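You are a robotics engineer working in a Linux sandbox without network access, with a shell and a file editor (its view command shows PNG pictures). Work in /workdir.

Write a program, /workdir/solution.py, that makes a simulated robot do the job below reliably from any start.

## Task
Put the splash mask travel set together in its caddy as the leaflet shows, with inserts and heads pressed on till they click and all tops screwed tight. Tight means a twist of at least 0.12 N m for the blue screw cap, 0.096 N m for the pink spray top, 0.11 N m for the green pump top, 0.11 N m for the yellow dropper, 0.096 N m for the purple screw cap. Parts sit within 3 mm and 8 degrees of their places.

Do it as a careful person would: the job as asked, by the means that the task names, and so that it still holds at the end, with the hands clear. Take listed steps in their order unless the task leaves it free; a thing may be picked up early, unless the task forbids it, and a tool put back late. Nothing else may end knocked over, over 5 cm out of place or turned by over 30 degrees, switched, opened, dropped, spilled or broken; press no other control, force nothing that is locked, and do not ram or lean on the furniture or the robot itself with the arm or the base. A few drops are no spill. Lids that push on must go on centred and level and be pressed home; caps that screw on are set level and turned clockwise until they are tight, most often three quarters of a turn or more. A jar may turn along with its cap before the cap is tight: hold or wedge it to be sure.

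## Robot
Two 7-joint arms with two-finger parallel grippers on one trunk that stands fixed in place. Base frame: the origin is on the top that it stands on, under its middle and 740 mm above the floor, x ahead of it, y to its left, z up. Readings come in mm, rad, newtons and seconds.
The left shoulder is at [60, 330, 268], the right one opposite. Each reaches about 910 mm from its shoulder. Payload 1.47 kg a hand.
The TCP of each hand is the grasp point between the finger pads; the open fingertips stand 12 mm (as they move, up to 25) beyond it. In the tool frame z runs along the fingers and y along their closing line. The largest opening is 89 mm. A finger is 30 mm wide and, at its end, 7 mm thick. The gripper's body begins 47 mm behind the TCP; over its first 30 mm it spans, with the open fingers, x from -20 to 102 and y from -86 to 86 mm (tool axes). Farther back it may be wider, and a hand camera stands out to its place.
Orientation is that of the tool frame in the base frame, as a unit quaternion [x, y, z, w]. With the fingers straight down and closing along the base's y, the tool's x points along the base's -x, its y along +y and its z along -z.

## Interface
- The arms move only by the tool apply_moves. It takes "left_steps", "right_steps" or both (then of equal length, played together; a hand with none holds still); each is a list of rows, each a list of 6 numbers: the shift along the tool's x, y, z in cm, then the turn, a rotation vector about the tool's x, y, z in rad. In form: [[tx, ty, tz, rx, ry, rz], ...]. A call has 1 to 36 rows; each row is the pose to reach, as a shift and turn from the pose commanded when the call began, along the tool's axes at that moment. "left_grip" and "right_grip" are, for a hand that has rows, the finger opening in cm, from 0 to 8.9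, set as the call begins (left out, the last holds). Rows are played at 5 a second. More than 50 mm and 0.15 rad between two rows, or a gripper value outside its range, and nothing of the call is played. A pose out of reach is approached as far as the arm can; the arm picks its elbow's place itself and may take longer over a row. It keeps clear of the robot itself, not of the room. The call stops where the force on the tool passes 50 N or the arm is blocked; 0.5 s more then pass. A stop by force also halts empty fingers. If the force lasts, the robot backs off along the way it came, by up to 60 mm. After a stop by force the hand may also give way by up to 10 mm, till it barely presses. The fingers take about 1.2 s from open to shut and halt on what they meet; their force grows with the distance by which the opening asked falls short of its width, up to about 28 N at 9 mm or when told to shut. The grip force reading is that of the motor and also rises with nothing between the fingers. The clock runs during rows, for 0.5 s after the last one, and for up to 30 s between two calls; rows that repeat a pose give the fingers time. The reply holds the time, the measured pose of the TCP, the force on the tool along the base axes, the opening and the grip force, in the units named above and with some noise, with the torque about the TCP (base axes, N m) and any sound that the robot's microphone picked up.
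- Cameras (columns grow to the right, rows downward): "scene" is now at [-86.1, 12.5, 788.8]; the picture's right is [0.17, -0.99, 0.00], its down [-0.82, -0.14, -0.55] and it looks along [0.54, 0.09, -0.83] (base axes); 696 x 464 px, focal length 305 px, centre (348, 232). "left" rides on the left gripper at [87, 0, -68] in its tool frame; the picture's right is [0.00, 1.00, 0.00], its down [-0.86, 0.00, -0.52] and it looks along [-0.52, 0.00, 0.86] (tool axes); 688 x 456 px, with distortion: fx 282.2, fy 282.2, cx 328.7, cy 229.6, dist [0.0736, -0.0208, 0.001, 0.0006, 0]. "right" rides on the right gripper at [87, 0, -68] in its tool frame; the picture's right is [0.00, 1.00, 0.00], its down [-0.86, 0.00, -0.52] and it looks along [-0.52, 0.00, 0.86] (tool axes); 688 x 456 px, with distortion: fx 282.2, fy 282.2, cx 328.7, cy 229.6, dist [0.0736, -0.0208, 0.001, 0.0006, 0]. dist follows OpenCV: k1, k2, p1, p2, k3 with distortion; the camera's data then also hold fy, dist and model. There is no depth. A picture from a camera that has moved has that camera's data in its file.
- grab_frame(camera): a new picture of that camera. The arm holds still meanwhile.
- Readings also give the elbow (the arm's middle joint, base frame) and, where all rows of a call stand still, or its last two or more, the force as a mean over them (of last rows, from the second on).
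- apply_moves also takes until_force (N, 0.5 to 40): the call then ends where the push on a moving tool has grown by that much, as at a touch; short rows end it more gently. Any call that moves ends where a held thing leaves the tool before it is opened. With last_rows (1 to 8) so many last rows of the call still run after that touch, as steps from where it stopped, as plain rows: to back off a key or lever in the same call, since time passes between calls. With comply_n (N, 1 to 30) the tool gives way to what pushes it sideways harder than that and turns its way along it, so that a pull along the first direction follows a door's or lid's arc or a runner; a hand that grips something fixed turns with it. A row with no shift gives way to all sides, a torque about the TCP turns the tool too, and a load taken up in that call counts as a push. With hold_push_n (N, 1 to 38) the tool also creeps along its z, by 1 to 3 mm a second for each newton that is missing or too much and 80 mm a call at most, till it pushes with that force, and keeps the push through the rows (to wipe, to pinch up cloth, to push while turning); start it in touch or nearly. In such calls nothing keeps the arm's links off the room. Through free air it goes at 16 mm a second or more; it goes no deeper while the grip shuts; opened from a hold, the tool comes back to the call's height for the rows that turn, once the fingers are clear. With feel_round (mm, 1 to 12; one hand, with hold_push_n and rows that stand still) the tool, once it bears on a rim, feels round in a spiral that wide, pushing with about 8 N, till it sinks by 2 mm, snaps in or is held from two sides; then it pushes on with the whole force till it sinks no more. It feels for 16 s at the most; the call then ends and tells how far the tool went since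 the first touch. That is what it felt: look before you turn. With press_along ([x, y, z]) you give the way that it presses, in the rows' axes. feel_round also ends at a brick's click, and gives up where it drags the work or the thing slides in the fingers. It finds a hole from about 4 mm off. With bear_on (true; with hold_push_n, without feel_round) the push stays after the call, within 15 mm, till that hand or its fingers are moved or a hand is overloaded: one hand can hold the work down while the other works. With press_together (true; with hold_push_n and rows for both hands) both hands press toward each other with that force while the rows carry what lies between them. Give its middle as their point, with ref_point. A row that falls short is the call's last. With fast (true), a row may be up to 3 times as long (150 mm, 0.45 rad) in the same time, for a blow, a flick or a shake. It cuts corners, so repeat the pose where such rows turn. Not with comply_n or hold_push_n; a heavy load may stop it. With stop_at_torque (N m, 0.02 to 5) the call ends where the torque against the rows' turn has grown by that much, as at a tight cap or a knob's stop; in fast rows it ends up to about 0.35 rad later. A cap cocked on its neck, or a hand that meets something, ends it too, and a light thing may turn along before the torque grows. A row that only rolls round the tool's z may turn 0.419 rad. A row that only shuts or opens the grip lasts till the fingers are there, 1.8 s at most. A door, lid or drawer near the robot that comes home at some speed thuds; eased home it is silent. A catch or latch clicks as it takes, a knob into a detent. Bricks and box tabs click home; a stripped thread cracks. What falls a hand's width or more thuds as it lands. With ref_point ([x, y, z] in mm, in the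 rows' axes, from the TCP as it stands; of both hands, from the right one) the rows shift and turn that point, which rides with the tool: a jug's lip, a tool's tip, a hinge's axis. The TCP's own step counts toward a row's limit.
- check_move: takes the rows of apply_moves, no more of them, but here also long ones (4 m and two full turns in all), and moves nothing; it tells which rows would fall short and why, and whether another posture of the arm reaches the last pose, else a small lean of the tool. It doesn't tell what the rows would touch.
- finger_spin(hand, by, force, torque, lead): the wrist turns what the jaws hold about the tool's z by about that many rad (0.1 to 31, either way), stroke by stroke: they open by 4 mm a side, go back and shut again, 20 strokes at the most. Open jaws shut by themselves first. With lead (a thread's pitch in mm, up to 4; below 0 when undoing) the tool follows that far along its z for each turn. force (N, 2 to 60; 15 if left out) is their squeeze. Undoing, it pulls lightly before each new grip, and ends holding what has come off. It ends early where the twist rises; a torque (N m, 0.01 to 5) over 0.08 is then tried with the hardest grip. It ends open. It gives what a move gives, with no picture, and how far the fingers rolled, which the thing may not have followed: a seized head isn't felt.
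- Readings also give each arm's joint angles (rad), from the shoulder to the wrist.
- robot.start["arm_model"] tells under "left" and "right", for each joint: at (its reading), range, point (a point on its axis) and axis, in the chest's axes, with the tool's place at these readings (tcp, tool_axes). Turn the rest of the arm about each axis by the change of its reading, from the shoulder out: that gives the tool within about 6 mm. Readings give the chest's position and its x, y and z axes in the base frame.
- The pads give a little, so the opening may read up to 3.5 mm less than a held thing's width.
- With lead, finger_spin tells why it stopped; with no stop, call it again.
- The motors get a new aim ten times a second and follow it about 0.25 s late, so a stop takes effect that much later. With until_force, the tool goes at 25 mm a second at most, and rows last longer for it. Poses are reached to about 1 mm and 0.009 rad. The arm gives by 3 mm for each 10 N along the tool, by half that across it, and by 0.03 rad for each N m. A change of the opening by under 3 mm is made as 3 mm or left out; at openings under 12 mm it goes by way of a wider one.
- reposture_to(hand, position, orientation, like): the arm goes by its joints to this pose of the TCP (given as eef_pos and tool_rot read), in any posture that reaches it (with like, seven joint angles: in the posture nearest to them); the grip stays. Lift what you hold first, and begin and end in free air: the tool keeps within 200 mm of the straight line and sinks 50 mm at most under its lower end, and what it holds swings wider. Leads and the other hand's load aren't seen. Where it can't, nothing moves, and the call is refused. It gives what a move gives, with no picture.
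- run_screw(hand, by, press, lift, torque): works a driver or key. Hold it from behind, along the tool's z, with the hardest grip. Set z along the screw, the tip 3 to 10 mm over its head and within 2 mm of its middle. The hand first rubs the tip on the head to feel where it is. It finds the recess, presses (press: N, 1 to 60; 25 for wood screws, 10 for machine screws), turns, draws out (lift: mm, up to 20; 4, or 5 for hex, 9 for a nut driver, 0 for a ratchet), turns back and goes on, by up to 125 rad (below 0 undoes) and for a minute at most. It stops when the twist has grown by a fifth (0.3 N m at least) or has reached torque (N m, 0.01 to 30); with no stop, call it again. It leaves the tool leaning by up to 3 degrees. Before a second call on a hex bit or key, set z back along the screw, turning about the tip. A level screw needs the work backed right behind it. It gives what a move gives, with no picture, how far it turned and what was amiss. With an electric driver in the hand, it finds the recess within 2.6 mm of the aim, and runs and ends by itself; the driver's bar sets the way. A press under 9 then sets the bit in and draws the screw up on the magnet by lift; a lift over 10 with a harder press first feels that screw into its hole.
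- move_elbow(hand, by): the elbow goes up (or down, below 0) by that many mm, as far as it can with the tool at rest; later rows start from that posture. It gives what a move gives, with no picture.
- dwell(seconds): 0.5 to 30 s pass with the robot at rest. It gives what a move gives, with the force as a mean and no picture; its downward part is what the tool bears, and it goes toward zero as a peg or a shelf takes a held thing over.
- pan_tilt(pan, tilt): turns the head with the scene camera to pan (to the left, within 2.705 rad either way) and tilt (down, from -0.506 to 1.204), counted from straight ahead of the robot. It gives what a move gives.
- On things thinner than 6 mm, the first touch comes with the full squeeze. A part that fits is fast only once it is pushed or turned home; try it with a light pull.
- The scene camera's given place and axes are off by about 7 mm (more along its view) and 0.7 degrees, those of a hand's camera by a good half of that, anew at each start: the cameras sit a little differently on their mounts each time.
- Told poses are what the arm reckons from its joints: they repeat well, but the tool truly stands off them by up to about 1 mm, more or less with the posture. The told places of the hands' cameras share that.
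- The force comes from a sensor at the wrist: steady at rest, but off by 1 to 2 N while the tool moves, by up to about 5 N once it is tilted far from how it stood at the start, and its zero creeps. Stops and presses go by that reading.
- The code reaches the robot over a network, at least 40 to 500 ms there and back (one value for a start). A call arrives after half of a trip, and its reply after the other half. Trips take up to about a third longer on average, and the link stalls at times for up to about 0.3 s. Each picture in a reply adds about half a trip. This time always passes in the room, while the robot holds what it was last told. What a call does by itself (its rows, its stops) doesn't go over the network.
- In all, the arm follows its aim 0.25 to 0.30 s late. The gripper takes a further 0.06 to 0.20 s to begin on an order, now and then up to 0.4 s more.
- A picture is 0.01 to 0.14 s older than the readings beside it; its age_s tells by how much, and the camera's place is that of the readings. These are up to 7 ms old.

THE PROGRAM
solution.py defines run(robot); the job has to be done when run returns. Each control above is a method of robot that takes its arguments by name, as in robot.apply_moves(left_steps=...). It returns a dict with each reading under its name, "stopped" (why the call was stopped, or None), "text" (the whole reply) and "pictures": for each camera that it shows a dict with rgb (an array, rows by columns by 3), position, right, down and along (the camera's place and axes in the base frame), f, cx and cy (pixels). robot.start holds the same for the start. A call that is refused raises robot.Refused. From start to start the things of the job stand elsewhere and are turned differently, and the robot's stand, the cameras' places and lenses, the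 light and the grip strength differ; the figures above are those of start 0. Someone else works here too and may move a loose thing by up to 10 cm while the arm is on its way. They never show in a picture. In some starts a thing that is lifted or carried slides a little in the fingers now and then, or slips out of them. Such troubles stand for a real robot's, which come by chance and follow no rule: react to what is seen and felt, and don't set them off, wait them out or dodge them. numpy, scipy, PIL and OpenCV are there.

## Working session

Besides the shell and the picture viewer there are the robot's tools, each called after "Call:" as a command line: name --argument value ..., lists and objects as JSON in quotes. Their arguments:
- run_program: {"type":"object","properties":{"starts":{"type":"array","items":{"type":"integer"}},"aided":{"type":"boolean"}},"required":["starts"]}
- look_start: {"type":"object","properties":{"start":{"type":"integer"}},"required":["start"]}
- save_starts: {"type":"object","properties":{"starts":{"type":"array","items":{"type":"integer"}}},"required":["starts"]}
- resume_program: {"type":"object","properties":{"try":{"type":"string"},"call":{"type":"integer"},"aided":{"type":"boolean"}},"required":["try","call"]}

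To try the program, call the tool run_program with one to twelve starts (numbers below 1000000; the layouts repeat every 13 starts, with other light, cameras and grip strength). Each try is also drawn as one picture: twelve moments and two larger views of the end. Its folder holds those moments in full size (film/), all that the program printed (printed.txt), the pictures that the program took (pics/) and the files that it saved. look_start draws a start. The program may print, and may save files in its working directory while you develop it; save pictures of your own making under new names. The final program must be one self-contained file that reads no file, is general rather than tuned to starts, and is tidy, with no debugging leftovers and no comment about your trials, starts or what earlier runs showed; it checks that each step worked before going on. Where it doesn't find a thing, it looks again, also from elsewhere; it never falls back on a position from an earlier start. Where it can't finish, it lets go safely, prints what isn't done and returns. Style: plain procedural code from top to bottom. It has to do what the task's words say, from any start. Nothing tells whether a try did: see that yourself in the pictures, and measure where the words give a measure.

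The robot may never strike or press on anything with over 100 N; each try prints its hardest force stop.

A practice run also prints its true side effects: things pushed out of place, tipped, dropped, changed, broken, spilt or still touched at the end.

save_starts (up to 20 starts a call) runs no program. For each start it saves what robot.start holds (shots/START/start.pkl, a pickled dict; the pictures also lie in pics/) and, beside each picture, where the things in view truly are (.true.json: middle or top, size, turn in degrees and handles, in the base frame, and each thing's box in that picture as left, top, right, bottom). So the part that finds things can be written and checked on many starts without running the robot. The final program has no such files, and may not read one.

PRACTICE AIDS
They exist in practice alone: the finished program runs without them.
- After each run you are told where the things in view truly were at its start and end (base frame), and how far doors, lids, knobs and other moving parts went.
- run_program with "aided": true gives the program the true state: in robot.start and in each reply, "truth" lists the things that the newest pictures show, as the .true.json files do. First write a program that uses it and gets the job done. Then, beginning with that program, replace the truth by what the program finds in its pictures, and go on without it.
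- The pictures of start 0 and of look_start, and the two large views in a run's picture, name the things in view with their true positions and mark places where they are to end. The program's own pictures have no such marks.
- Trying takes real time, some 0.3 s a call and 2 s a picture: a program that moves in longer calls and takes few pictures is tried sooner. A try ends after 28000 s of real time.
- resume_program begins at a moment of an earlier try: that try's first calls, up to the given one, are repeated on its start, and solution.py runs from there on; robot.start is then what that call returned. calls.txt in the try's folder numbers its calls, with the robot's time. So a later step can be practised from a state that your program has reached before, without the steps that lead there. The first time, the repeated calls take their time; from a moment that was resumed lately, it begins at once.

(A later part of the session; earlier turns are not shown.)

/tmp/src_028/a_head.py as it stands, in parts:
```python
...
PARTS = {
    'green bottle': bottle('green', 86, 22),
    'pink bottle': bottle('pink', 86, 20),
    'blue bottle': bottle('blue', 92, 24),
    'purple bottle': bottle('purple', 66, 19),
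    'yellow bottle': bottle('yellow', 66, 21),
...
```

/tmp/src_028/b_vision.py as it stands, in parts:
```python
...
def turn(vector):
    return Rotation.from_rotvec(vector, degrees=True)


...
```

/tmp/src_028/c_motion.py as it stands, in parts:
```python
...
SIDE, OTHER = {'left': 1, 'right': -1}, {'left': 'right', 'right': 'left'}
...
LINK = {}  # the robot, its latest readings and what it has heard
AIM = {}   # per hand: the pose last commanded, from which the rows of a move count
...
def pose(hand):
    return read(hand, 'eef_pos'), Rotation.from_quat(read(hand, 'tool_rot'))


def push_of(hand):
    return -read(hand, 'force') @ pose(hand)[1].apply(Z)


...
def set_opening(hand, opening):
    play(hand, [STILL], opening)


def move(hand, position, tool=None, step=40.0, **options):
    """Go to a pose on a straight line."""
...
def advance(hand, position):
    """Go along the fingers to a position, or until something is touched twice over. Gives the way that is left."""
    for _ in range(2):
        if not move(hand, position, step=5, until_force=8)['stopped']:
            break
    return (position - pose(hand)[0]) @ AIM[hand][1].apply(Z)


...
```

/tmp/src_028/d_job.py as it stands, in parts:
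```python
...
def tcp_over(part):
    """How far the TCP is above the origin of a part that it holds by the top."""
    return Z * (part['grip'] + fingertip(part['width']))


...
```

```bash
cd /workdir; cat src/b_vision.py
```

```text
# ---------------------------------------------------------------- pictures

# Per hand: the camera's shift and turn on its mount, the tool's lean, and the colour of white.
MOUNT = {'left': np.zeros(8), 'right': np.zeros(8)}
WHITE = {'left': np.ones(3), 'right': np.ones(3)}
CASTS = np.array([[0.93, 1, 1.08], [1, 1, 1], [1.06, 1, 0.94]])  # how white may differ between shade and sunlight


def turn(vector):
    return Rotation.from_rotvec(vector, degrees=True)


def fingertip(opening):
    """How far the fingertips stand beyond the TCP."""
    return np.sqrt(55.0 ** 2 - (opening / 2 - 9) ** 2) - 29.9


def make_view(picture, hand, tcp, tool, opening):
    return dict(hand=hand, rgb=picture['rgb'].astype(np.float32), tcp=tcp, tool=tool, opening=opening,
                eye=np.array(picture['position'], float), maps={}, known=[],
                axes=np.array([picture['right'], picture['down'], picture['along']], float),
                focal=np.array([picture['f'], picture['fy']]), dist=picture['dist'],
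                centre=np.array([picture['cx'], picture['cy']]))


def project(view, points):
    """Pixel places of points given in the base frame."""
    mount = MOUNT[view['hand']]
    points = view['tcp'] + (points - view['tcp']) @ turn([mount[6], mount[7], 0]).as_matrix()
    seen = ((points - view['eye']) @ view['axes'].T - mount[:3]) @ turn(mount[3:6]).as_matrix()
    depth = np.maximum(seen[..., 2], 1.0)
    x, y = seen[..., 0] / depth, seen[..., 1] / depth
    k1, k2, p1, p2, k3 = view['dist']
    r2 = np.minimum(x * x + y * y, 3.0)
    gain = 1 + r2 * (k1 + r2 * (k2 + r2 * k3))
    bent = np.stack([x * gain + 2 * p1 * x * y + p2 * (r2 + 2 * x * x),
                     y * gain + 2 * p2 * x * y + p1 * (r2 + 2 * y * y)], -1)
    return bent * view['focal'] + view['centre']


def sample(image, pixels):
    """Values of an image at a 2-D array of pixel places; NaN outside it."""
    pixels = np.clip(pixels, -9, 9999).astype(np.float32)
    return cv2.remap(image, pixels[..., 0], pixels[..., 1], cv2.INTER_LINEAR,
                     borderMode=cv2.BORDER_CONSTANT, borderValue=(np.nan,) * 3)


def masked(view):
    """The pixels that show the gripper's own fingers, or things known not to be the one sought."""
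    mask = np.zeros(view['rgb'].shape[:2], np.uint8)
    for piece in view['known']:
        cv2.fillConvexPoly(mask, cv2.convexHull(project(view, piece).astype(np.int32)), 1)
    mask = cv2.dilate(mask, np.ones((5, 5)))
    gap, tip = view['opening'] / 2, fingertip(view['opening'])
    for side in (-1, 1):
        pad = [(gap - 0.5, tip + 1), (gap + 11, tip + 1), (gap - 0.5, tip - 70), (gap + 24, tip - 45)]
        linkage = [(gap + 8, tip - 42), (gap + 26, tip - 42), (gap, -50), (80, -50)]
        for piece in (pad, linkage):
            corners = [(x, side * y, z) for x in (-16, 16) for y, z in piece]
            pixels = project(view, view['tcp'] + view['tool'].apply(corners))
            cv2.fillConvexPoly(mask, cv2.convexHull(pixels.astype(np.int32)), 1)
    return mask > 0


def colour_map(rgb, colour):
    """Per pixel, from 0 to 1, how much it looks like that colour; for steel, its brightness."""
    hue, saturation, value = cv2.split(cv2.cvtColor(rgb.astype(np.float32), cv2.COLOR_RGB2HSV))
    if colour in COLOURS:
        middle, half, soft, least = COLOURS[colour]
        hue += 25 * (saturation - 0.42)  # widens the gap between yellow and the rack's wood
        saturation *= 1 + np.clip((value - 225) / 50, 0, 0.5)  # glare washes a colour out
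        return (np.clip(0.5 + (half - np.abs((hue - middle + 180) % 360 - 180)) / soft, 0, 1)
                * np.clip(0.5 + (saturation - least) / 0.12, 0, 1) * np.clip(value / 15 - 1, 0, 1))
    if colour == 'dark':
        return np.clip(3 * (1 - value / (cv2.blur(value, (61, 61)) + 1)), 0, 1)
    if colour == 'white':
        return np.clip(3.5 * (value / (cv2.blur(value, (101, 101)) + 1) - 1), 0, 1) * np.clip(3 - 10 * saturation, 0, 1)
    return value / np.percentile(value, 98)


def likeness(view, colour):
    """The view's map of a colour, with one channel for each cast of the light; NaN where it is masked."""
    if colour not in view['maps']:
        rgb = cv2.GaussianBlur(view['rgb'], (0, 0), 0.6) / WHITE[view['hand']]
        view['maps'][colour] = np.dstack([colour_map(rgb / cast, colour) for cast in CASTS]).astype(np.float32)
        view['maps'][colour][masked(view)] = np.nan
    return view['maps'][colour]


def colour_at(view, colour, points):
    """How much the view shows that colour at a 2-D array of base-frame points."""
    return sample(likeness(view, colour), project(view, points)).mean(-1)


def find_edges(view, pixels, normals, reach, colour):
    """Along each normal, how far off the colour changes most from the inner to the outer one, and how much."""
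    steps = np.arange(-reach - 1.5, reach + 1.6, 0.5)
    along = pixels[:, None] + normals[:, None] * steps[:, None]
    across = normals[:, None, ::-1] * [1, -1]
    profile = sum(sample(view['rgb'], along + across * side) for side in (-1, 0, 1)) / 3
    change = np.nan_to_num(profile[:, :-2] - profile[:, 2:])
    overall = np.ones((1, 1, 3)) if colour == 'white' else change.sum(1, keepdims=True)
    overall /= np.linalg.norm(overall, axis=2, keepdims=True) + 1e-9
    fall = np.linalg.norm(change, axis=2) if colour == 'steel' else (change * overall).sum(2)
    near = fall[:, 2:-2].argmax(1)[:, None] + np.arange(5)
    weights = np.maximum(np.take_along_axis(fall, near, 1), 0) ** 2 + 1e-9
    clear = np.isfinite(sample(likeness(view, 'steel'), along)).all((1, 2))
    return (weights * steps[1:-1][near]).sum(1) / weights.sum(1), np.where(clear, fall.max(1), np.nan)


def steep(view, points):
    """Whether the camera looks down on those points steeply enough to tell much about them."""
    ray = view['eye'] - points
    return np.hypot(ray[..., 0], ray[..., 1]) < 1.3 * ray[..., 2]


def floor_grid(xs, ys, z):
    return np.stack([*np.meshgrid(xs, ys, indexing='ij'), np.full((len(xs), len(ys)), z)], -1)


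# ---------------------------------------------------------------- finding the caddy

TABLE_X, TABLE_Y = (200.0, 720.0), (-560.0, 560.0)
LEAFLET_FOOT = 270.0  # the leaflet leans back from this x toward the robot


def on_caddy(caddy, places, z):
    """Base-frame points of places (complex numbers) on a caddy at (x, y, yaw)."""
    flat = caddy[0] + 1j * caddy[1] + np.asarray(places) * np.exp(1j * np.radians(caddy[2]))
    return np.stack([flat.real, flat.imag, np.full(flat.shape, z)], -1)


def find_caddy(views):
    """Match the caddy's top, with its pockets, to the views laid flat. Gives (x, y, yaw) and a score."""
    xs, ys = np.arange(*TABLE_X, 3.0), np.arange(*TABLE_Y, 3.0)
    layers = np.array([colour_at(view, 'steel', floor_grid(xs, ys, CADDY_TOP)) for view in views])
    flat = (np.nansum(layers, 0) + 0.05) / (np.isfinite(layers).sum(0) + 0.1)
    span = np.arange(-45, 46) * 3.0
    best = (None, -1.0)
    for yaw in range(0, 360, 3):
        place = (span[:, None] + 1j * span) * np.exp(-1j * np.radians(yaw))
        beyond = np.maximum(np.abs(place.real) - CADDY_HALF[0], np.abs(place.imag) - CADDY_HALF[1])
        top = beyond < 0
        for x, y in POCKETS.values():
            top &= np.maximum(np.abs(place.real - x), np.abs(place.imag - y)) > POCKET_HALF + 1
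        scores = cv2.matchTemplate(flat.astype(np.float32), top.astype(np.float32), cv2.TM_CCOEFF_NORMED,
                                   mask=(beyond < 12).astype(np.float32))
        scores = np.nan_to_num(scores, nan=0, posinf=0, neginf=0)
        i, j = np.unravel_index(scores.argmax(), scores.shape)
        if scores[i, j] > best[1]:
            best = (np.array([xs[i + 45], ys[j + 45], yaw]), scores[i, j])
    return best


def fit_caddy(views, caddy):
    """Fit the caddy's outline, and with it the camera's mount, to one hand's views.

    Gives the caddy's (x, y, yaw) and the share of the edge points in view that fit.
    """
    rim, outward = rounded_box(*CADDY_HALF, CADDY_CORNER)
    # The state: the caddy's x, y and yaw, the growth of its outline, and the mount.
    first, spread = np.r_[caddy, np.zeros(9)], np.array([50, 50, 2, 0.3, 10, 10, 10, 2, 2, 2, 1, 1])

    def outline(state, grow=0.0):
        MOUNT[views[0]['hand']] = state[4:]
        return on_caddy(state, rim + outward * (state[3] + grow), CADDY_TOP)

    def misfit(state):
        points = outline(state)
        return np.concatenate([((project(view, points[use]) - found) * normals).sum(1)
                               for view, use, found, normals in edges] + [(state - first) / spread])

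    state = first
    for reach in (18, 10, 5, 3, 2):
        points, edges, in_view = outline(state), [], 0
        for view in views:
            pixels = project(view, points)
            normals = (np.roll(pixels, -1, 0) - np.roll(pixels, 1, 0))[:, ::-1] * [1, -1]
            normals *= np.sign(((project(view, outline(state, 1.0)) - pixels) * normals).sum(1))[:, None]
            normals /= np.linalg.norm(normals, axis=1)[:, None] + 1e-9
            offsets, fall = find_edges(view, pixels, normals, reach, 'white')
            wall_hidden = ((view['eye'] - points) * (outline(state, 1.0) - points)).sum(1) < 0
            use = wall_hidden & (fall > 10)
            in_view += (wall_hidden & np.isfinite(fall)).sum()
            edges.append((view, use, (pixels + normals * offsets[:, None])[use], normals[use]))
        state = least_squares(misfit, state, loss='cauchy', f_scale=reach / 8).x
    return state[:3], (np.abs(misfit(state)[:-len(state)]) < 0.6).sum() / max(in_view, 60)


def measure_white(views, caddy):
    """Take the camera's colour cast from the grey mat round the caddy, which no light burns out."""
    rim, outward = rounded_box(*CADDY_HALF, CADDY_CORNER)
    places = on_caddy(caddy, rim + outward * np.array([[25], [35], [45]]), MAT_TOP)
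    white = np.nanmedian(np.concatenate([sample(view['rgb'], project(view, places)) for view in views]), (0, 1))
    white /= MAT_COLOUR
    WHITE[views[0]['hand']] = white / white.mean()


# ---------------------------------------------------------------- finding the parts

def silhouette(view, part, place, attitude):
    """Points on the visible outline of a part's coloured pieces, and their outward pixel normals."""
    hulls = []
    for piece in part['body'] + part['other']:
        corners = place + attitude.apply(piece)
        pixels = project(view, corners)
        order = cv2.convexHull(pixels.astype(np.float32), returnPoints=False)[:, 0]
        order = np.r_[order, order[0]]
        sides = np.diff(pixels[order], axis=0)
        lengths = np.linalg.norm(sides, axis=1) + 1e-9
        hulls.append((corners[order], pixels[order[:-1]], sides[:, ::-1] * [1, -1] / lengths[:, None], lengths))
    points, normals = [], []
    for index, (corners, _, outward, lengths) in enumerate(hulls[:len(part['body'])]):
        ends = np.r_[0, np.cumsum(lengths)]
        marks = np.linspace(0, ends[-1], int(np.clip(ends[-1] / 2.5, 24, 90)), endpoint=False)
        spots = np.stack([np.interp(marks, ends, column) for column in corners.T], -1)
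        pixels, free = project(view, spots), np.ones(len(marks), bool)
        for other, (_, starts, other_outward, _) in enumerate(hulls):
            if other != index:
                free &= ((pixels[:, None] - starts) * other_outward).sum(2).max(1) > 1.5
        points.append(spots[free])
        normals.append(outward[np.searchsorted(ends, marks, 'right') - 1][free])
    return np.concatenate(points), np.concatenate(normals)


def match(views, part, place, attitude, shifts=np.zeros((1, 3)), leeway=1.5, in_all=False):
    """How well the part's outline suits the views at each shift from that place: from 0 to 1.

    With in_all, every view is expected to show the part, so that a hidden outline counts against the pose.
    """
    total, count = np.zeros(len(shifts)), np.zeros(len(shifts))
    for view in views:
        points, normals = silhouette(view, part, place, attitude)
        if len(points) and (steep(view, place) or len(views) == 1):
            image, pixels = likeness(view, part['colour']), project(view, points + shifts[:, None])
            if part['colour'] == 'steel':
                across, along = (np.abs(sample(image, pixels - way) - sample(image, pixels + way))
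                                 for way in (normals, normals[:, ::-1] * [1, -1]))
                contrast = (across - along) / (across + along + 0.03)
            else:
                contrast = sample(image, pixels - leeway * normals) - sample(image, pixels + leeway * normals)
            total += np.nansum(contrast, 1).max(-1) / len(points)
            count += np.isfinite(contrast).mean((1, 2))
    return total / np.maximum(count, 0.75 * len(views) if in_all else 0.6 * min(len(views), 2))


def best_match(views, part, place, attitudes, span):
    """The best score, place and attitude within span of a place."""
    steps = np.arange(-span, span + 0.1, 1.5)
    shifts = floor_grid(steps, steps, 0.0).reshape(-1, 3)
    scores = np.array([match(views, part, place, attitude, shifts) for attitude in attitudes])
    which, where = np.unravel_index(scores.argmax(), scores.shape)
    return scores[which, where], place + shifts[where], attitudes[which]


def refine(views, part, place, attitude, spread, axes=Rotation.identity()):
    """Fit the part's outline to the edges in the views.

    spread tells how far it may be expected to shift along and turn about the given axes.
    """
    def posed(state):
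        return place + axes.apply(state[:3]), turn(axes.apply(state[3:6])) * attitude

    def misfit(free):
        at, turned = posed(free * spread)
        return np.concatenate([((project(view, at + turned.apply(spots)) - found) * normals).sum(1) + free[6]
                               for view, spots, found, normals in edges] + [free])

    spread, free = np.r_[spread, 1.0], np.zeros(7)
    for reach in (4, 2, 1.5):
        (at, turned), edges = posed(free * spread), []
        for view in views:
            points, normals = silhouette(view, part, at, turned)
            if len(points):
                pixels, steel = project(view, points), part['colour'] == 'steel'
                offsets, fall = find_edges(view, pixels, normals, reach, part['colour'])
                found = pixels + normals * offsets[:, None]
                inner, outer = sample(likeness(view, part['colour']), found + np.multiply.outer([-2, 2], normals))
                use = (fall > 4) & (steel | ((inner - outer).max(-1) > 0.25))
                edges.append((view, turned.inv().apply(points - at)[use], found[use], normals[use]))
        free = least_squares(misfit, free, loss='cauchy', f_scale=reach / 4).x
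    return posed(free * spread)


def upright_attitudes(part):
    return [turn(Z * yaw) for yaw in (range(0, 360 // part['turns'], 15) if part['turns'] else [0])]


def ring_evidence(flat, radius):
    """Per cell of a flat picture, how well its edges follow a circle round that cell."""
    slope_x, slope_y = np.gradient(cv2.GaussianBlur(flat, (0, 0), 0.7))
    slope = np.nan_to_num(slope_x + 1j * slope_y)
    heading = slope ** 2 / (np.abs(slope) ** 2 + 0.02 ** 2)
    span = np.arange(-int(radius) - 3, int(radius) + 4)
    offset = span[:, None] + 1j * span
    ring = np.exp(-(np.abs(offset) - radius) ** 2) * np.exp(2j * np.angle(offset))
    evidence = cv2.filter2D(heading.real, -1, ring.real) + cv2.filter2D(heading.imag, -1, ring.imag)
    return np.where(np.isfinite(flat), evidence / np.abs(ring).sum(), np.nan)


def candidates(views, part, heights):
    """Places over the table where the views agree on the part's colour (or, for steel, its rim), the best first."""
    step, grids, maps = 1.5, [], []
    for z in heights:
        grid = floor_grid(np.arange(LEAFLET_FOOT, TABLE_X[1], step), np.arange(*TABLE_Y, step), z)
        layers = [np.where(steep(view, grid), colour_at(view, part['colour'], grid), np.nan) for view in views]
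        if part['colour'] == 'steel':
            layers = [ring_evidence(layer, part['width'] / 2 / step) for layer in layers]
        agreed = np.nansum(layers, 0) / np.maximum(np.isfinite(layers).sum(0), min(len(views), 2))
        if part['colour'] != 'steel':
            size = (np.ptp(part['body'][0][:, 1]) / 4 + 1) / step
            agreed = cv2.GaussianBlur(agreed, (0, 0), size) - cv2.GaussianBlur(agreed, (0, 0), 2.5 * size)
        grids.append(grid)
        maps.append(agreed)
    maps = np.array(maps)
    peaks = (maps == cv2.dilate(maps.max(0), np.ones((11, 11)))) & (maps > 0.03)
    return np.array(grids)[peaks][np.argsort(-maps[peaks])]


def search(views, part, caddy):
    """The best score, place and attitude of a part that stands as laid out, anywhere outside the caddy."""
    top = part['rest'] + part['body'][0][:, 2].max() - (0 if part['colour'] == 'steel' else 3)
    spots = [spot for spot in candidates(views, part, [top])
             if spot[0] > LEAFLET_FOOT + top / 3 and not over_caddy(caddy, spot)]
    found = [best_match(views, part, np.r_[spot[:2], part['rest']], upright_attitudes(part), 15) for spot in spots[:8]]
    return max(found, key=lambda result: result[0], default=(0.0, None, None))


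def over_caddy(caddy, point):
    inside = turn(-Z * caddy[2]).apply([point[0] - caddy[0], point[1] - caddy[1], 0])
    return abs(inside[0]) < CADDY_HALF[0] and abs(inside[1]) < CADDY_HALF[1]


# ---------------------------------------------------------------- finding a part that has fallen

def cube(half, step):
    steps = np.arange(-half, half + 0.1, step)
    return np.stack(np.meshgrid(steps, steps, steps), -1).reshape(-1, 3)


def whole(part):
    """The part as it shows when nothing hides it."""
    return dict(part, body=part['body'] + part['sunk'])


def patch_middle(views, part, spot):
    """The middle of the space round a spot where the views agree on the part's colour."""
    reach = np.linalg.norm(np.ptp(np.vstack(part['body']), axis=0)) / 2 + 6
    offsets = cube(reach, reach / 12)
    offsets = offsets[np.linalg.norm(offsets, axis=1) < reach]
    for _ in range(0 if part['colour'] == 'steel' else 4):
        seen = np.array([colour_at(view, part['colour'], (spot + offsets)[None])[0] for view in views])
        weights = (np.nansum(seen, 0) / np.maximum(np.isfinite(seen).sum(0), len(views) - 1)) ** 6 + 1e-9
        spot = spot + np.average(offsets, 0, weights)
    return spot


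def right_way_round(views, part, place, attitude):
    """Evidence that the part's ends are as this pose has them, and not swapped."""
    if part['marks']:
        return 0.5 * match(views, dict(colour='steel', body=part['marks'], other=[]), place, attitude)[0]
    low, high = part['body'][0].min(0), part['body'][0].max(0)
    circle, votes = np.exp(2j * np.pi * np.arange(16) / 16), [0.0]
    for z, outward in ((low[2], -1), (high[2], 1)) if 'bore' in part else ():
        rings = complex(*(low + high)[:2] / 2) + np.outer([part['bore'], part['bore'] + high[0] - low[0]], circle) / 4
        points = place + attitude.apply(np.c_[rings.real.ravel(), rings.imag.ravel(), np.full(32, z)])
        for view in views:
            ray = view['eye'] - points[0]
            if outward * attitude.apply(Z) @ ray > 0.3 * np.linalg.norm(ray):
                hole, rim = np.median(sample(view['rgb'], project(view, points.reshape(2, 16, 3))).max(2), 1)
                votes.append(-outward * np.clip(0.8 - hole / (rim + 1), -0.2, 0.2))
    return np.nanmean(votes)


def fit_any_way(views, part, spot):
    """The best score, place and attitude of a part near a spot, whichever way it lies."""
    shape, shifts, found = whole(part), cube(9, 3), []
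    points = np.vstack(shape['body'])
    middle, spot = (points.min(0) + points.max(0)) / 2, patch_middle(views, shape, spot)
    along = np.outer([0, 15, 30] if part['turns'] == 4 else [0], Z)  # a bottle's label hides its upper half
    rolls = {1: range(0, 360, 45), 2: (0, 90)}.get(part['turns'], [0])
    for tilt in np.linspace(0, 180, 9):
        tries = [(spot + attitude.apply(offset - middle), attitude) for offset in along for roll in rolls
                 for attitude in [Rotation.from_euler('ZYZ', [heading, tilt, roll], degrees=True)
                                  for heading in range(0, 360, 15)]]
        scores = np.array([match(views, shape, place, attitude, shifts, 3.0, True) for place, attitude in tries])
        for which in np.argsort(-scores.max(1))[[0, 2]]:
            place, guess = tries[which]
            centre = place + guess.apply(middle) + shifts[scores[which].argmax()]
            for attitude in (guess, guess * turn(Y * 180)):
                place = centre - attitude.apply(middle)
                for _ in range(3):
                    place, attitude = refine(views, shape, place, attitude, [5, 5, 5, 10, 10, 10])
                score = match(views, shape, place, attitude, in_all=True)[0]
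                hint = right_way_round(views, part, place, attitude)
                found.append((score + hint + 0.02 * attitude.apply(Z)[2], score, place, attitude))
    return max(found, key=lambda result: result[0])[1:]
```

```bash
cd /workdir; cp solution.py /tmp/solution_028.py; cat > solution.py <<'E'
import numpy as np
from scipy.spatial.transform import Rotation
np.set_printoptions(precision=1, suppress=True)
def run(robot):
    r = robot.start
    print({k: r[k] for k in ('left_eef_pos','left_tool_rot','left_force','left_opening')})
    g = robot.grab_frame(camera='left')
    for t in g['truth']:
        if 'green' in t['name']:
            print({k: t[k] for k in t if k in ('name','centre','yaw','tilt')}, 'off', Rotation.from_quat(r['left_tool_rot']).inv().apply(np.array(t['centre'])-r['left_eef_pos']))
    r = robot.apply_moves(left_steps=[[0,0,-4,0,0,0],[0,0,-8,0,0,0]])
    g = robot.grab_frame(camera='left')
    for t in g['truth']:
        if 'green' in t['name']:
            print({k: t[k] for k in t if k in ('name','centre','yaw','tilt')}, 'off', Rotation.from_quat(r['left_tool_rot']).inv().apply(np.array(t['centre'])-r['left_eef_pos']))
E
sed -n '200,222p' runs/029_start207/calls.txt | awk '{printf "%s:%s:%s ",$1,$2,substr($4,1,1)}'
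```

```text
200:360.4:r 201:362.1:a 202:362.5:g 203:364.6:r 204:366.1:a 205:368.7:a 206:369.1:g 207:370.5:a 208:372.9:a 209:374.6:a 210:376.4:a 211:379.1:a 212:384.4:r 213:385.6:a 214:389.4:a 215:390.9:a 216:392.0:a 217:393.2:a 218:394.8:a 219:396.4:a 220:397.6:a 221:398.7:a 222:400.3:a 
```

Call:
resume_program --try "029_start201" --call 218 --aided true

```text
start 201: the program ran to its end; ended at 324 s after 3 calls; force stops 0; side effects: travel pump is still touched; picture: runs/030_start201/film.png
truly, at the start (base frame, mm): blue travel bottle middle [503.0, -150.0, 54.0], turned 90.0 degrees; pink travel bottle middle [383.0, -280.0, 51.0], turned 90.0 degrees; green travel bottle middle [503.0, -220.0, 51.0], turned 90.0 degrees; yellow travel bottle middle [383.0, -140.0, 41.0], turned 90.0 degrees; purple travel bottle middle [383.0, -210.0, 41.0], turned 90.0 degrees; small funnel middle [341.0, 382.0, 69.0], turned 90.0 degrees; cream spatula middle [407.0, 382.0, 84.0], turned 90.0 degrees; blue flow reducer middle [405.0, 222.0, 64.0], turned 90.0 degrees; yellow dropper wiper middle [405.0, 274.0, 64.0], turned 90.0 degrees; purple ball insert middle [405.0, 326.0, 67.0], turned 90.0 degrees; blue screw cap middle [508.0, 210.0, 22.0], turned 90.0 degrees; pink spray top middle [341.0, 222.0, 60.0], turned 90.0 degrees; green pump top middle [341.0, 274.0, 58.0], turned 90.0 degrees; yellow dropper middle [341.0, 326.0, 73.0], turned 90.0 degrees; purple screw cap middle [508.0, 270.0, 25.0], turned 90.0 degrees; pink spray hood middle [508.0, 330.0, 21.0], turned 90.0 degrees
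truly, at the end (base frame, mm): blue travel bottle middle [412.0, -35.0, 62.0], turned 90.0 degrees; pink travel bottle middle [412.0, 28.0, 59.0], turned 90.0 degrees; green travel bottle middle [411.0, 89.0, 59.0], turned 90.0 degrees; yellow travel bottle middle [475.0, -36.0, 49.0], turned 90.0 degrees; purple travel bottle middle [475.0, 28.0, 49.0], turned 90.0 degrees; small funnel middle [341.0, 382.0, 69.0], turned 90.0 degrees; cream spatula middle [407.0, 382.0, 84.0], turned 90.0 degrees; blue flow reducer middle [412.0, -35.0, 108.0], turned 90.0 degrees; yellow dropper wiper middle [475.0, -36.0, 82.0], turned 90.0 degrees; purple ball insert middle [475.0, 28.0, 85.0], turned 0.0 degrees; blue screw cap middle [508.0, 210.0, 22.0], turned 90.0 degrees; pink spray top middle [341.0, 222.0, 60.0], turned 90.0 degrees; green pump top middle [412.0, 90.0, 173.0], turned -102.0 degrees; yellow dropper middle [341.0, 326.0, 73.0], turned 90.0 degrees; purple screw cap middle [508.0, 270.0, 25.0], turned 90.0 degrees; pink spray hood middle [508.0, 330.0, 21.0], turned 90.0 degrees
{'left_eef_pos': [413.3, 86.2, 126.9], 'left_tool_rot': [0.543, 0.84, -0.002, 0.003], 'left_force': [0.7, -1.6, 1.0], 'left_opening': 29.7}
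{'name': 'green travel bottle', 'centre': [411.0, 90.0, 59.0], 'yaw': 90.0, 'tilt': 1} off [ 4.9 -0.5 67.9]
{'name': 'green pump top', 'centre': [413.0, 88.0, 94.0], 'yaw': -102.0, 'tilt': 12} off [ 2.   0.5 32.9]
{'name': 'green travel bottle', 'centre': [411.0, 89.0, 59.0], 'yaw': 90.0, 'tilt': 0} off [  1.3  -0.7 147. ]
{'name': 'green pump top', 'centre': [412.0, 90.0, 173.0], 'yaw': -102.0, 'tilt': 11} off [ 2.1  0.2 33. ]
```

```bash
cd /workdir; cat > solution.py <<'E'
import numpy as np
from scipy.spatial.transform import Rotation
np.set_printoptions(precision=1, suppress=True)
def run(robot):
    r = robot.start
    def show(r):
        g = robot.grab_frame(camera='left')
        for t in g['truth']:
            if 'green pump' in t['name']:
                print(r['time'], r['left_eef_pos'], r['left_force'], r['left_opening'], {k: t[k] for k in t if k in ('centre','yaw','tilt')}, 'off', Rotation.from_quat(r['left_tool_rot']).inv().apply(np.array(t['centre'])-r['left_eef_pos']))
    show(r)
    for k in range(5):
        r = robot.apply_moves(left_steps=[[0,0,.5,0,0,0],[0,0,1,0,0,0],[0,0,1.4,0,0,0]], until_force=8); show(r)
E
```

```text
(no output)
```

Call:
resume_program --try "029_start201" --call 216 --aided true

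```text
start 201: the program ran to its end; ended at 325 s after 11 calls; force stops 0; side effects: travel pump is still touched; picture: runs/031_start201/film.png
truly, at the start (base frame, mm): blue travel bottle middle [503.0, -150.0, 54.0], turned 90.0 degrees; pink travel bottle middle [383.0, -280.0, 51.0], turned 90.0 degrees; green travel bottle middle [503.0, -220.0, 51.0], turned 90.0 degrees; yellow travel bottle middle [383.0, -140.0, 41.0], turned 90.0 degrees; purple travel bottle middle [383.0, -210.0, 41.0], turned 90.0 degrees; small funnel middle [341.0, 382.0, 69.0], turned 90.0 degrees; cream spatula middle [407.0, 382.0, 84.0], turned 90.0 degrees; blue flow reducer middle [405.0, 222.0, 64.0], turned 90.0 degrees; yellow dropper wiper middle [405.0, 274.0, 64.0], turned 90.0 degrees; purple ball insert middle [405.0, 326.0, 67.0], turned 90.0 degrees; blue screw cap middle [508.0, 210.0, 22.0], turned 90.0 degrees; pink spray top middle [341.0, 222.0, 60.0], turned 90.0 degrees; green pump top middle [341.0, 274.0, 58.0], turned 90.0 degrees; yellow dropper middle [341.0, 326.0, 73.0], turned 90.0 degrees; purple screw cap middle [508.0, 270.0, 25.0], turned 90.0 degrees; pink spray hood middle [508.0, 330.0, 21.0], turned 90.0 degrees
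truly, at the end (base frame, mm): blue travel bottle middle [412.0, -35.0, 62.0], turned 90.0 degrees; pink travel bottle middle [412.0, 28.0, 59.0], turned 90.0 degrees; green travel bottle middle [413.0, 89.0, 59.0], turned 90.0 degrees; yellow travel bottle middle [475.0, -36.0, 49.0], turned 90.0 degrees; purple travel bottle middle [475.0, 28.0, 49.0], turned 90.0 degrees; small funnel middle [341.0, 382.0, 69.0], turned 90.0 degrees; cream spatula middle [407.0, 382.0, 84.0], turned 90.0 degrees; blue flow reducer middle [412.0, -35.0, 108.0], turned 90.0 degrees; yellow dropper wiper middle [475.0, -36.0, 82.0], turned 90.0 degrees; purple ball insert middle [475.0, 28.0, 85.0], turned 0.0 degrees; blue screw cap middle [508.0, 210.0, 22.0], turned 90.0 degrees; pink spray top middle [341.0, 222.0, 60.0], turned 90.0 degrees; green pump top middle [413.0, 87.0, 95.0], turned -101.0 degrees; yellow dropper middle [341.0, 326.0, 73.0], turned 90.0 degrees; purple screw cap middle [508.0, 270.0, 25.0], turned 90.0 degrees; pink spray hood middle [508.0, 330.0, 21.0], turned 90.0 degrees
317.5 [412.9, 87.7, 187.4] [0.8, -0.1, -0.2] 30.0 {'centre': [413.0, 87.0, 153.0], 'yaw': -101.0, 'tilt': 0} off [-0.5 -0.2 34.4]
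319.0 [412.7, 87.6, 172.9] [0.3, -0.1, -0.2] 30.0 {'centre': [413.0, 87.0, 139.0], 'yaw': -101.0, 'tilt': 0} off [-0.6  0.  33.9]
320.4 [412.6, 87.3, 158.5] [0.4, 0.1, -0.4] 30.0 {'centre': [413.0, 87.0, 125.0], 'yaw': -101.0, 'tilt': 0} off [-0.3  0.3 33.5]
321.8 [412.5, 87.6, 144.8] [0.3, 0.1, -0.1] 30.0 {'centre': [413.0, 87.0, 111.0], 'yaw': -101.0, 'tilt': 0} off [-0.7  0.2 33.8]
323.1 [412.5, 88.1, 130.3] [0.6, 0.0, 0.0] 30.0 {'centre': [413.0, 87.0, 97.0], 'yaw': -101.0, 'tilt': 0} off [-1.1  0.  33.3]
324.4 [412.7, 87.7, 128.6] [0.4, -0.4, -0.3] 29.7 {'centre': [413.0, 87.0, 95.0], 'yaw': -101.0, 'tilt': 0} off [-0.7  0.  33.6]
```

Call:
resume_program --try "029_start207" --call 213 --aided true

```text
start 207: the program ran to its end; ended at 397 s after 11 calls; force stops 0; side effects: travel pump is still touched; picture: runs/032_start207/film.png
truly, at the start (base frame, mm): blue travel bottle middle [503.0, -150.0, 54.0], turned 90.0 degrees; pink travel bottle middle [383.0, -280.0, 51.0], turned 90.0 degrees; green travel bottle middle [503.0, -220.0, 51.0], turned 90.0 degrees; yellow travel bottle middle [383.0, -140.0, 41.0], turned 90.0 degrees; purple travel bottle middle [383.0, -210.0, 41.0], turned 90.0 degrees; small funnel middle [341.0, 382.0, 69.0], turned 90.0 degrees; cream spatula middle [407.0, 382.0, 84.0], turned 90.0 degrees; blue flow reducer middle [405.0, 222.0, 64.0], turned 90.0 degrees; yellow dropper wiper middle [405.0, 274.0, 64.0], turned 90.0 degrees; purple ball insert middle [405.0, 326.0, 67.0], turned 90.0 degrees; blue screw cap middle [508.0, 210.0, 22.0], turned 90.0 degrees; pink spray top middle [341.0, 222.0, 60.0], turned 90.0 degrees; green pump top middle [341.0, 274.0, 58.0], turned 90.0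 degrees; yellow dropper middle [341.0, 326.0, 73.0], turned 90.0 degrees; purple screw cap middle [508.0, 270.0, 25.0], turned 90.0 degrees; pink spray hood middle [508.0, 330.0, 21.0], turned 90.0 degrees
truly, at the end (base frame, mm): blue travel bottle middle [412.0, -35.0, 62.0], turned 90.0 degrees; pink travel bottle middle [413.0, 26.0, 59.0], turned 90.0 degrees; green travel bottle middle [412.0, 88.0, 59.0], turned 90.0 degrees; yellow travel bottle middle [473.0, -35.0, 49.0], turned 90.0 degrees; purple travel bottle middle [475.0, 27.0, 49.0], turned 90.0 degrees; small funnel middle [341.0, 382.0, 69.0], turned 90.0 degrees; cream spatula middle [407.0, 382.0, 84.0], turned 90.0 degrees; blue flow reducer middle [412.0, -35.0, 108.0], turned 90.0 degrees; yellow dropper wiper middle [473.0, -35.0, 82.0], turned 90.0 degrees; purple ball insert middle [475.0, 27.0, 85.0], turned 0.0 degrees; blue screw cap middle [508.0, 210.0, 22.0], turned 90.0 degrees; pink spray top middle [341.0, 222.0, 60.0], turned 90.0 degrees; green pump top middle [413.0, 87.0, 94.0], turned -96.0 degrees; yellow dropper middle [341.0, 326.0, 73.0], turned 90.0 degrees; purple screw cap middle [508.0, 270.0, 25.0], turned 90.0 degrees; pink spray hood middle [508.0, 330.0, 21.0], turned 90.0 degrees
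385.6 [412.7, 88.0, 187.5] [-0.2, 0.5, 0.0] 30.1 {'centre': [413.0, 87.0, 153.0], 'yaw': -96.0, 'tilt': 0} off [-1.  -0.3 34.5]
387.8 [412.7, 88.1, 172.6] [-0.5, 0.3, 0.0] 30.1 {'centre': [413.0, 87.0, 138.0], 'yaw': -96.0, 'tilt': 0} off [-1.  -0.3 34.6]
390.0 [412.7, 87.8, 158.8] [-0.5, 0.4, 0.0] 30.1 {'centre': [413.0, 87.0, 124.0], 'yaw': -96.0, 'tilt': 0} off [-0.8 -0.2 34.8]
392.2 [412.7, 87.8, 144.5] [-0.5, 0.5, -0.1] 30.1 {'centre': [413.0, 87.0, 110.0], 'yaw': -96.0, 'tilt': 0} off [-0.8 -0.2 34.5]
394.3 [412.6, 87.8, 130.8] [-0.4, 0.4, -0.2] 30.1 {'centre': [413.0, 87.0, 96.0], 'yaw': -96.0, 'tilt': 0} off [-0.8 -0.1 34.8]
396.5 [413.5, 87.6, 128.2] [-0.3, 0.2, -0.2] 30.1 {'centre': [413.0, 88.0, 94.0], 'yaw': -96.0, 'tilt': 4} off [ 0.6 -0.4 34.2]
```

```bash
cd /workdir; cp /tmp/solution_028.py solution.py
python3 - <<'E'
import glob,re,collections
N=collections.defaultdict(list)
for f in sorted(glob.glob('runs/018*/log.txt')+glob.glob('runs/020*/log.txt')+glob.glob('runs/022*/log.txt')):
    cur=None;k=0;on=False
    for l in open(f):
        if l.startswith('====='): cur=l[6:].strip()
        if '> pick' in l: k=0
        if '> advance' in l: k+=1
        if '> lower' in l: N[cur].append(k-1)
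for n,v in N.items(): print(f'{n:20s}',''.join(str(min(x,9)) if x else '.' for x in v))
E
grep -A32 "===== green pump top" runs/022_start60/log.txt | cut -c1-200 | tail -18
```

```text
green bottle         ..............................
pink bottle          ..............................
blue bottle          ..............................
purple bottle        ..............................
yellow bottle        ........1............2........
purple ball insert   ...........1...........2...11.
yellow wiper         ...............................
blue reducer         ..............................
green pump top       711................1.1.2......
pink spray top       .11.......1........1...1...1..
purple screw cap     11........................1...
yellow dropper       1.1........1.......1...1......
blue screw cap       11..92..........1..............
white pump head      ..............................
pink hood            ..............................
spatula              1...............1.........1..
funnel               .............................
  > match 0.87 [341.34 274.59  64.  ] [0. 0. 0.]
  > locate (np.True_, array([341.33, 274.6 ,  57.5 ]), array([0., 0., 0.]), 'true', '') cpu0.1
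225 333.6 appl l [341.7, 274.4, 126.6] yaw-240.0 F [0.0, 0.3, 0.2] Tz -0.03 op 43.9 j1 0.76 ex -9 {'left_grip': np.float64(4.4)} 
226 335.6 appl l [340.8, 274.6, 91.4] yaw-240.0 F [0.1, 0.4, 0.0] Tz -0.01 op 43.9 j1 0.77 ex 14 {'until_force': 8} 
  > advance -0.4 cpu0.0
227 337.1 appl l [340.8, 274.8, 91.3] yaw-240.0 F [0.1, 0.5, 0.2] Tz -0.02 op 29.9 j1 0.77 ex 14 {'left_grip': 0.0} 
  > close_on (array([-0.  ,  0.  ,  2.53]), array([120., 180.,   0.]), 30, 'fit') cpu0.1
228 338.6 appl l [341.1, 274.7, 217.6] yaw-240.0 F [0.2, 0.6, -0.1] Tz -0.02 op 29.9 j1 0.77 ex -40  
  > pick ('green pump top', True) cpu0.5
229 341.1 appl l [413.0, 90.4, 217.7] yaw-240.0 F [0.0, 0.4, 0.2] Tz -0.02 op 29.9 j1 0.99 ex 80  
230 345.5 repo l [412.6, 90.4, 217.8] yaw-65.3 F [0.0, 0.4, 0.0] Tz -0.02 op 29.9 j1 0.89 ex 77  
      J left [0.888, -0.138, -0.279, 2.217, -0.045, 1.056, 2.635]
231 347.2 appl l [413.0, 89.5, 186.8] yaw-65.3 F [-0.1, 0.2, 0.3] Tz -0.03 op 29.9 j1 0.88 ex 85  
232 350.7 appl l [413.0, 89.3, 119.9] yaw-65.4 F [-0.6, 0.6, 3.8] Tz -0.02 op 29.9 j1 0.87 ex 107 {'until_force': 8} 
      off aim [ 0.5  -0.26  2.13]
  > advance 2.1 cpu0.0
  > lower True cpu0.0
233 353.9 appl l [412.5, 89.1, 118.8] yaw-214.0 F [-2.2, 1.6, 6.8] Tz 0.0 op 29.9 j1 0.77 ex 108 {'stop_at_torque': 0.08} 
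```

```bash
cd /workdir; cat build.sh; cat > dev/x_touch.py <<'E'
def run(robot):
    LINK.update(robot=robot, readings=robot.start, clicked=False)
    AIM.update({hand: pose(hand) for hand in SIDE})
    h='left'
    def T():
        g = robot.grab_frame(camera='left')
        t = {t['name']: t for t in g['truth']}
        return t['green pump top']['tilt'], np.array(t['green pump top']['centre']), np.array(t['green travel bottle']['centre'])
    _, c, b = T()
    mid = np.r_[AIM[h][0][:2] + [412, 89] - c[:2], 93 + tcp_over(PARTS['green pump top'])[2]]
    tool = AIM[h][1]
    move(h, mid + 14*Z, step=10)
    for step, force, twice in [(1, 4, 1), (1, 6, 2), (1.5, 8, 2), (5, 8, 2)]:
        out = []
        for d in (tool.apply([3, 0, 0]), tool.apply([-3, 0, 0]), tool.apply([2, 2, 0])):
            move(h, mid + d + 14*Z)
            for k in range(twice):
                r = move(h, mid + d - 3*Z, step=step, until_force=force)
                if not r['stopped']: break
            left = pose(h)[0][2] - mid[2]; f = push_of(h)
            tl = T()[0]
            s = f'left {left:.1f} F {f:.1f} tilt {tl}'
            move(h, mid + d + 14*Z)
            if tl > 2:
                move(h, mid + 10*Z)
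                set_opening(h, 38); a = T(); advance(h, mid); set_opening(h, 0); a2 = T()
                s += f' -> open: tilt {a[0]} z {a[1][2]}; shut: tilt {a2[0]} z {a2[1][2]} tcp {pose(h)[0][2]-mid[2]:.1f}'
                move(h, mid + 14*Z)
            out.append(s)
        print(step, force, twice, *out, sep=' | ')
E
./build.sh dev/x_touch.py
```

```text
#!/bin/bash
# usage: build.sh [extra files]  (dev build adds src/z_dev.py)
cd /workdir; : > solution.py
for f in src/a_head.py src/b_vision.py src/c_motion.py src/d_job.py "$@"; do [ -s solution.py ] && printf '\n\n' >> solution.py; cat $f >> solution.py; done
python3 -m py_compile solution.py && wc -l solution.py
1277 solution.py
```

Call:
resume_program --try "029_start201" --call 216 --aided true

```text
start 201: the program ran to its end; ended at 379 s after 54 calls; force stops 0; side effects: travel pump is still touched; picture: runs/033_start201/film.png
truly, at the start (base frame, mm): blue travel bottle middle [503.0, -150.0, 54.0], turned 90.0 degrees; pink travel bottle middle [383.0, -280.0, 51.0], turned 90.0 degrees; green travel bottle middle [503.0, -220.0, 51.0], turned 90.0 degrees; yellow travel bottle middle [383.0, -140.0, 41.0], turned 90.0 degrees; purple travel bottle middle [383.0, -210.0, 41.0], turned 90.0 degrees; small funnel middle [341.0, 382.0, 69.0], turned 90.0 degrees; cream spatula middle [407.0, 382.0, 84.0], turned 90.0 degrees; blue flow reducer middle [405.0, 222.0, 64.0], turned 90.0 degrees; yellow dropper wiper middle [405.0, 274.0, 64.0], turned 90.0 degrees; purple ball insert middle [405.0, 326.0, 67.0], turned 90.0 degrees; blue screw cap middle [508.0, 210.0, 22.0], turned 90.0 degrees; pink spray top middle [341.0, 222.0, 60.0], turned 90.0 degrees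; green pump top middle [341.0, 274.0, 58.0], turned 90.0 degrees; yellow dropper middle [341.0, 326.0, 73.0], turned 90.0 degrees; purple screw cap middle [508.0, 270.0, 25.0], turned 90.0 degrees; pink spray hood middle [508.0, 330.0, 21.0], turned 90.0 degrees
truly, at the end (base frame, mm): blue travel bottle middle [412.0, -35.0, 62.0], turned 90.0 degrees; pink travel bottle middle [412.0, 28.0, 59.0], turned 90.0 degrees; green travel bottle middle [413.0, 91.0, 73.0], turned 90.0 degrees; yellow travel bottle middle [475.0, -36.0, 49.0], turned 90.0 degrees; purple travel bottle middle [475.0, 28.0, 49.0], turned 90.0 degrees; small funnel middle [341.0, 382.0, 69.0], turned 90.0 degrees; cream spatula middle [407.0, 382.0, 84.0], turned 90.0 degrees; blue flow reducer middle [412.0, -35.0, 108.0], turned 90.0 degrees; yellow dropper wiper middle [475.0, -36.0, 82.0], turned 90.0 degrees; purple ball insert middle [475.0, 28.0, 85.0], turned 0.0 degrees; blue screw cap middle [508.0, 210.0, 22.0], turned 90.0 degrees; pink spray top middle [341.0, 222.0, 60.0], turned 90.0 degrees; green pump top middle [413.0, 91.0, 101.0], turned -102.0 degrees; yellow dropper middle [341.0, 326.0, 73.0], turned 90.0 degrees; purple screw cap middle [508.0, 270.0, 25.0], turned 90.0 degrees; pink spray hood middle [508.0, 330.0, 21.0], turned 90.0 degrees
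1 | 4 | 1 | left 8.4 F 0.6 tilt 0 | left 8.5 F 0.4 tilt 0 | left 7.3 F 0.7 tilt 0
1 | 6 | 2 | left -0.5 F 5.6 tilt 2 | left -0.6 F 0.7 tilt 1 | left -0.6 F 3.8 tilt 1
1.5 | 8 | 2 | left -0.6 F 4.3 tilt 2 | left -0.5 F 4.3 tilt 1 | left -0.8 F 4.1 tilt 1
5 | 8 | 2 | left -0.6 F 4.8 tilt 2 | left -0.5 F 5.7 tilt 2 | left -0.8 F 3.7 tilt 1
```

```bash
cd /workdir; cat > dev/x_touch.py <<'E'
def run(robot):
    LINK.update(robot=robot, readings=robot.start, clicked=False)
    AIM.update({hand: pose(hand) for hand in SIDE})
    h='left'
    def T():
        g = robot.grab_frame(camera='left')
        t = {t['name']: t for t in g['truth']}
        return t['green pump top']['tilt'], np.array(t['green pump top']['centre']), np.array(t['green travel bottle']['centre'])
    _, c, b = T()
    mid = np.r_[AIM[h][0][:2] + [412, 89] - c[:2], 93 + tcp_over(PARTS['green pump top'])[2]]
    tool = AIM[h][1]
    move(h, mid + 14*Z, step=10)
    for step, force, twice in [(1, 6, 1), (1, 6, 2), (1.5, 8, 1), (1.5, 8, 2), (5, 8, 2)]:
        out = []
        for d in (tool.apply([4.5, 0, 0]), tool.apply([-4.5, 0, 0]), tool.apply([3, 3, 0])):
            move(h, mid + d + 14*Z)
            for k in range(twice):
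                r = move(h, mid + d - 3*Z, step=step, until_force=force)
                if not r['stopped']: break
            left = pose(h)[0][2] - mid[2]; f = push_of(h)
            tl = T()[0]
            s = f'left {left:.1f} F {f:.1f} tilt {tl}'
            if left < 3:
                move(h, pose(h)[0] + 1*Z, tool * turn(-Z*35)); move(h, mid + d + 14*Z); move(h, mid + d + 14*Z, tool)
                s += f' bottle z {T()[2][2]}'
            move(h, mid + d + 14*Z)
            if tl > 2 and left > 3:
                move(h, mid + 10*Z)
                set_opening(h, 38); a = T(); advance(h, mid + 4*Z); set_opening(h, 0); a2 = T()
                s += f' -> open: tilt {a[0]} z {a[1][2]}; shut: tilt {a2[0]} z {a2[1][2]} tcp {pose(h)[0][2]-mid[2]:.1f}'
                out.append(s); print(step, force, twice, *out, sep=' | '); return
            out.append(s)
        print(step, force, twice, *out, sep=' | ')
E
./build.sh dev/x_touch.py
```

```text
1280 solution.py
```

Call:
resume_program --try "029_start201" --call 216 --aided true

```text
start 201: the program ran to its end; ended at 395 s after 72 calls; force stops 0; side effects: travel pump is still touched; picture: runs/034_start201/film.png
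truly, at the start (base frame, mm): blue travel bottle middle [503.0, -150.0, 54.0], turned 90.0 degrees; pink travel bottle middle [383.0, -280.0, 51.0], turned 90.0 degrees; green travel bottle middle [503.0, -220.0, 51.0], turned 90.0 degrees; yellow travel bottle middle [383.0, -140.0, 41.0], turned 90.0 degrees; purple travel bottle middle [383.0, -210.0, 41.0], turned 90.0 degrees; small funnel middle [341.0, 382.0, 69.0], turned 90.0 degrees; cream spatula middle [407.0, 382.0, 84.0], turned 90.0 degrees; blue flow reducer middle [405.0, 222.0, 64.0], turned 90.0 degrees; yellow dropper wiper middle [405.0, 274.0, 64.0], turned 90.0 degrees; purple ball insert middle [405.0, 326.0, 67.0], turned 90.0 degrees; blue screw cap middle [508.0, 210.0, 22.0], turned 90.0 degrees; pink spray top middle [341.0, 222.0, 60.0], turned 90.0 degrees; green pump top middle [341.0, 274.0, 58.0], turned 90.0 degrees; yellow dropper middle [341.0, 326.0, 73.0], turned 90.0 degrees; purple screw cap middle [508.0, 270.0, 25.0], turned 90.0 degrees; pink spray hood middle [508.0, 330.0, 21.0], turned 90.0 degrees
truly, at the end (base frame, mm): blue travel bottle middle [412.0, -35.0, 62.0], turned 90.0 degrees; pink travel bottle middle [412.0, 28.0, 59.0], turned 90.0 degrees; green travel bottle middle [412.0, 89.0, 59.0], turned 90.0 degrees; yellow travel bottle middle [475.0, -36.0, 49.0], turned 90.0 degrees; purple travel bottle middle [475.0, 28.0, 49.0], turned 90.0 degrees; small funnel middle [341.0, 382.0, 69.0], turned 90.0 degrees; cream spatula middle [407.0, 382.0, 84.0], turned 90.0 degrees; blue flow reducer middle [412.0, -35.0, 108.0], turned 90.0 degrees; yellow dropper wiper middle [475.0, -36.0, 82.0], turned 90.0 degrees; purple ball insert middle [475.0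, 28.0, 85.0], turned 0.0 degrees; blue screw cap middle [508.0, 210.0, 22.0], turned 90.0 degrees; pink spray top middle [341.0, 222.0, 60.0], turned 90.0 degrees; green pump top middle [412.0, 89.0, 86.0], turned -102.0 degrees; yellow dropper middle [341.0, 326.0, 73.0], turned 90.0 degrees; purple screw cap middle [508.0, 270.0, 25.0], turned 90.0 degrees; pink spray hood middle [508.0, 330.0, 21.0], turned 90.0 degrees
1 | 6 | 1 | left 8.4 F 0.5 tilt 1 | left 8.5 F 0.6 tilt 0 | left 8.5 F 0.4 tilt 0
1 | 6 | 2 | left 8.3 F 1.1 tilt 0 | left 8.3 F 0.5 tilt 0 | left 8.1 F 0.4 tilt 0
1.5 | 8 | 1 | left 8.4 F 1.0 tilt 0 | left 8.1 F 0.3 tilt 1 | left 8.6 F 0.1 tilt 1
1.5 | 8 | 2 | left 8.5 F 0.9 tilt 0 | left 8.2 F 0.5 tilt 1 | left 8.6 F 0.6 tilt 1
5 | 8 | 2 | left 7.9 F 1.1 tilt 1 | left 7.2 F 0.5 tilt 5 -> open: tilt 0 z 86.0; shut: tilt 0 z 86.0 tcp 3.4
```

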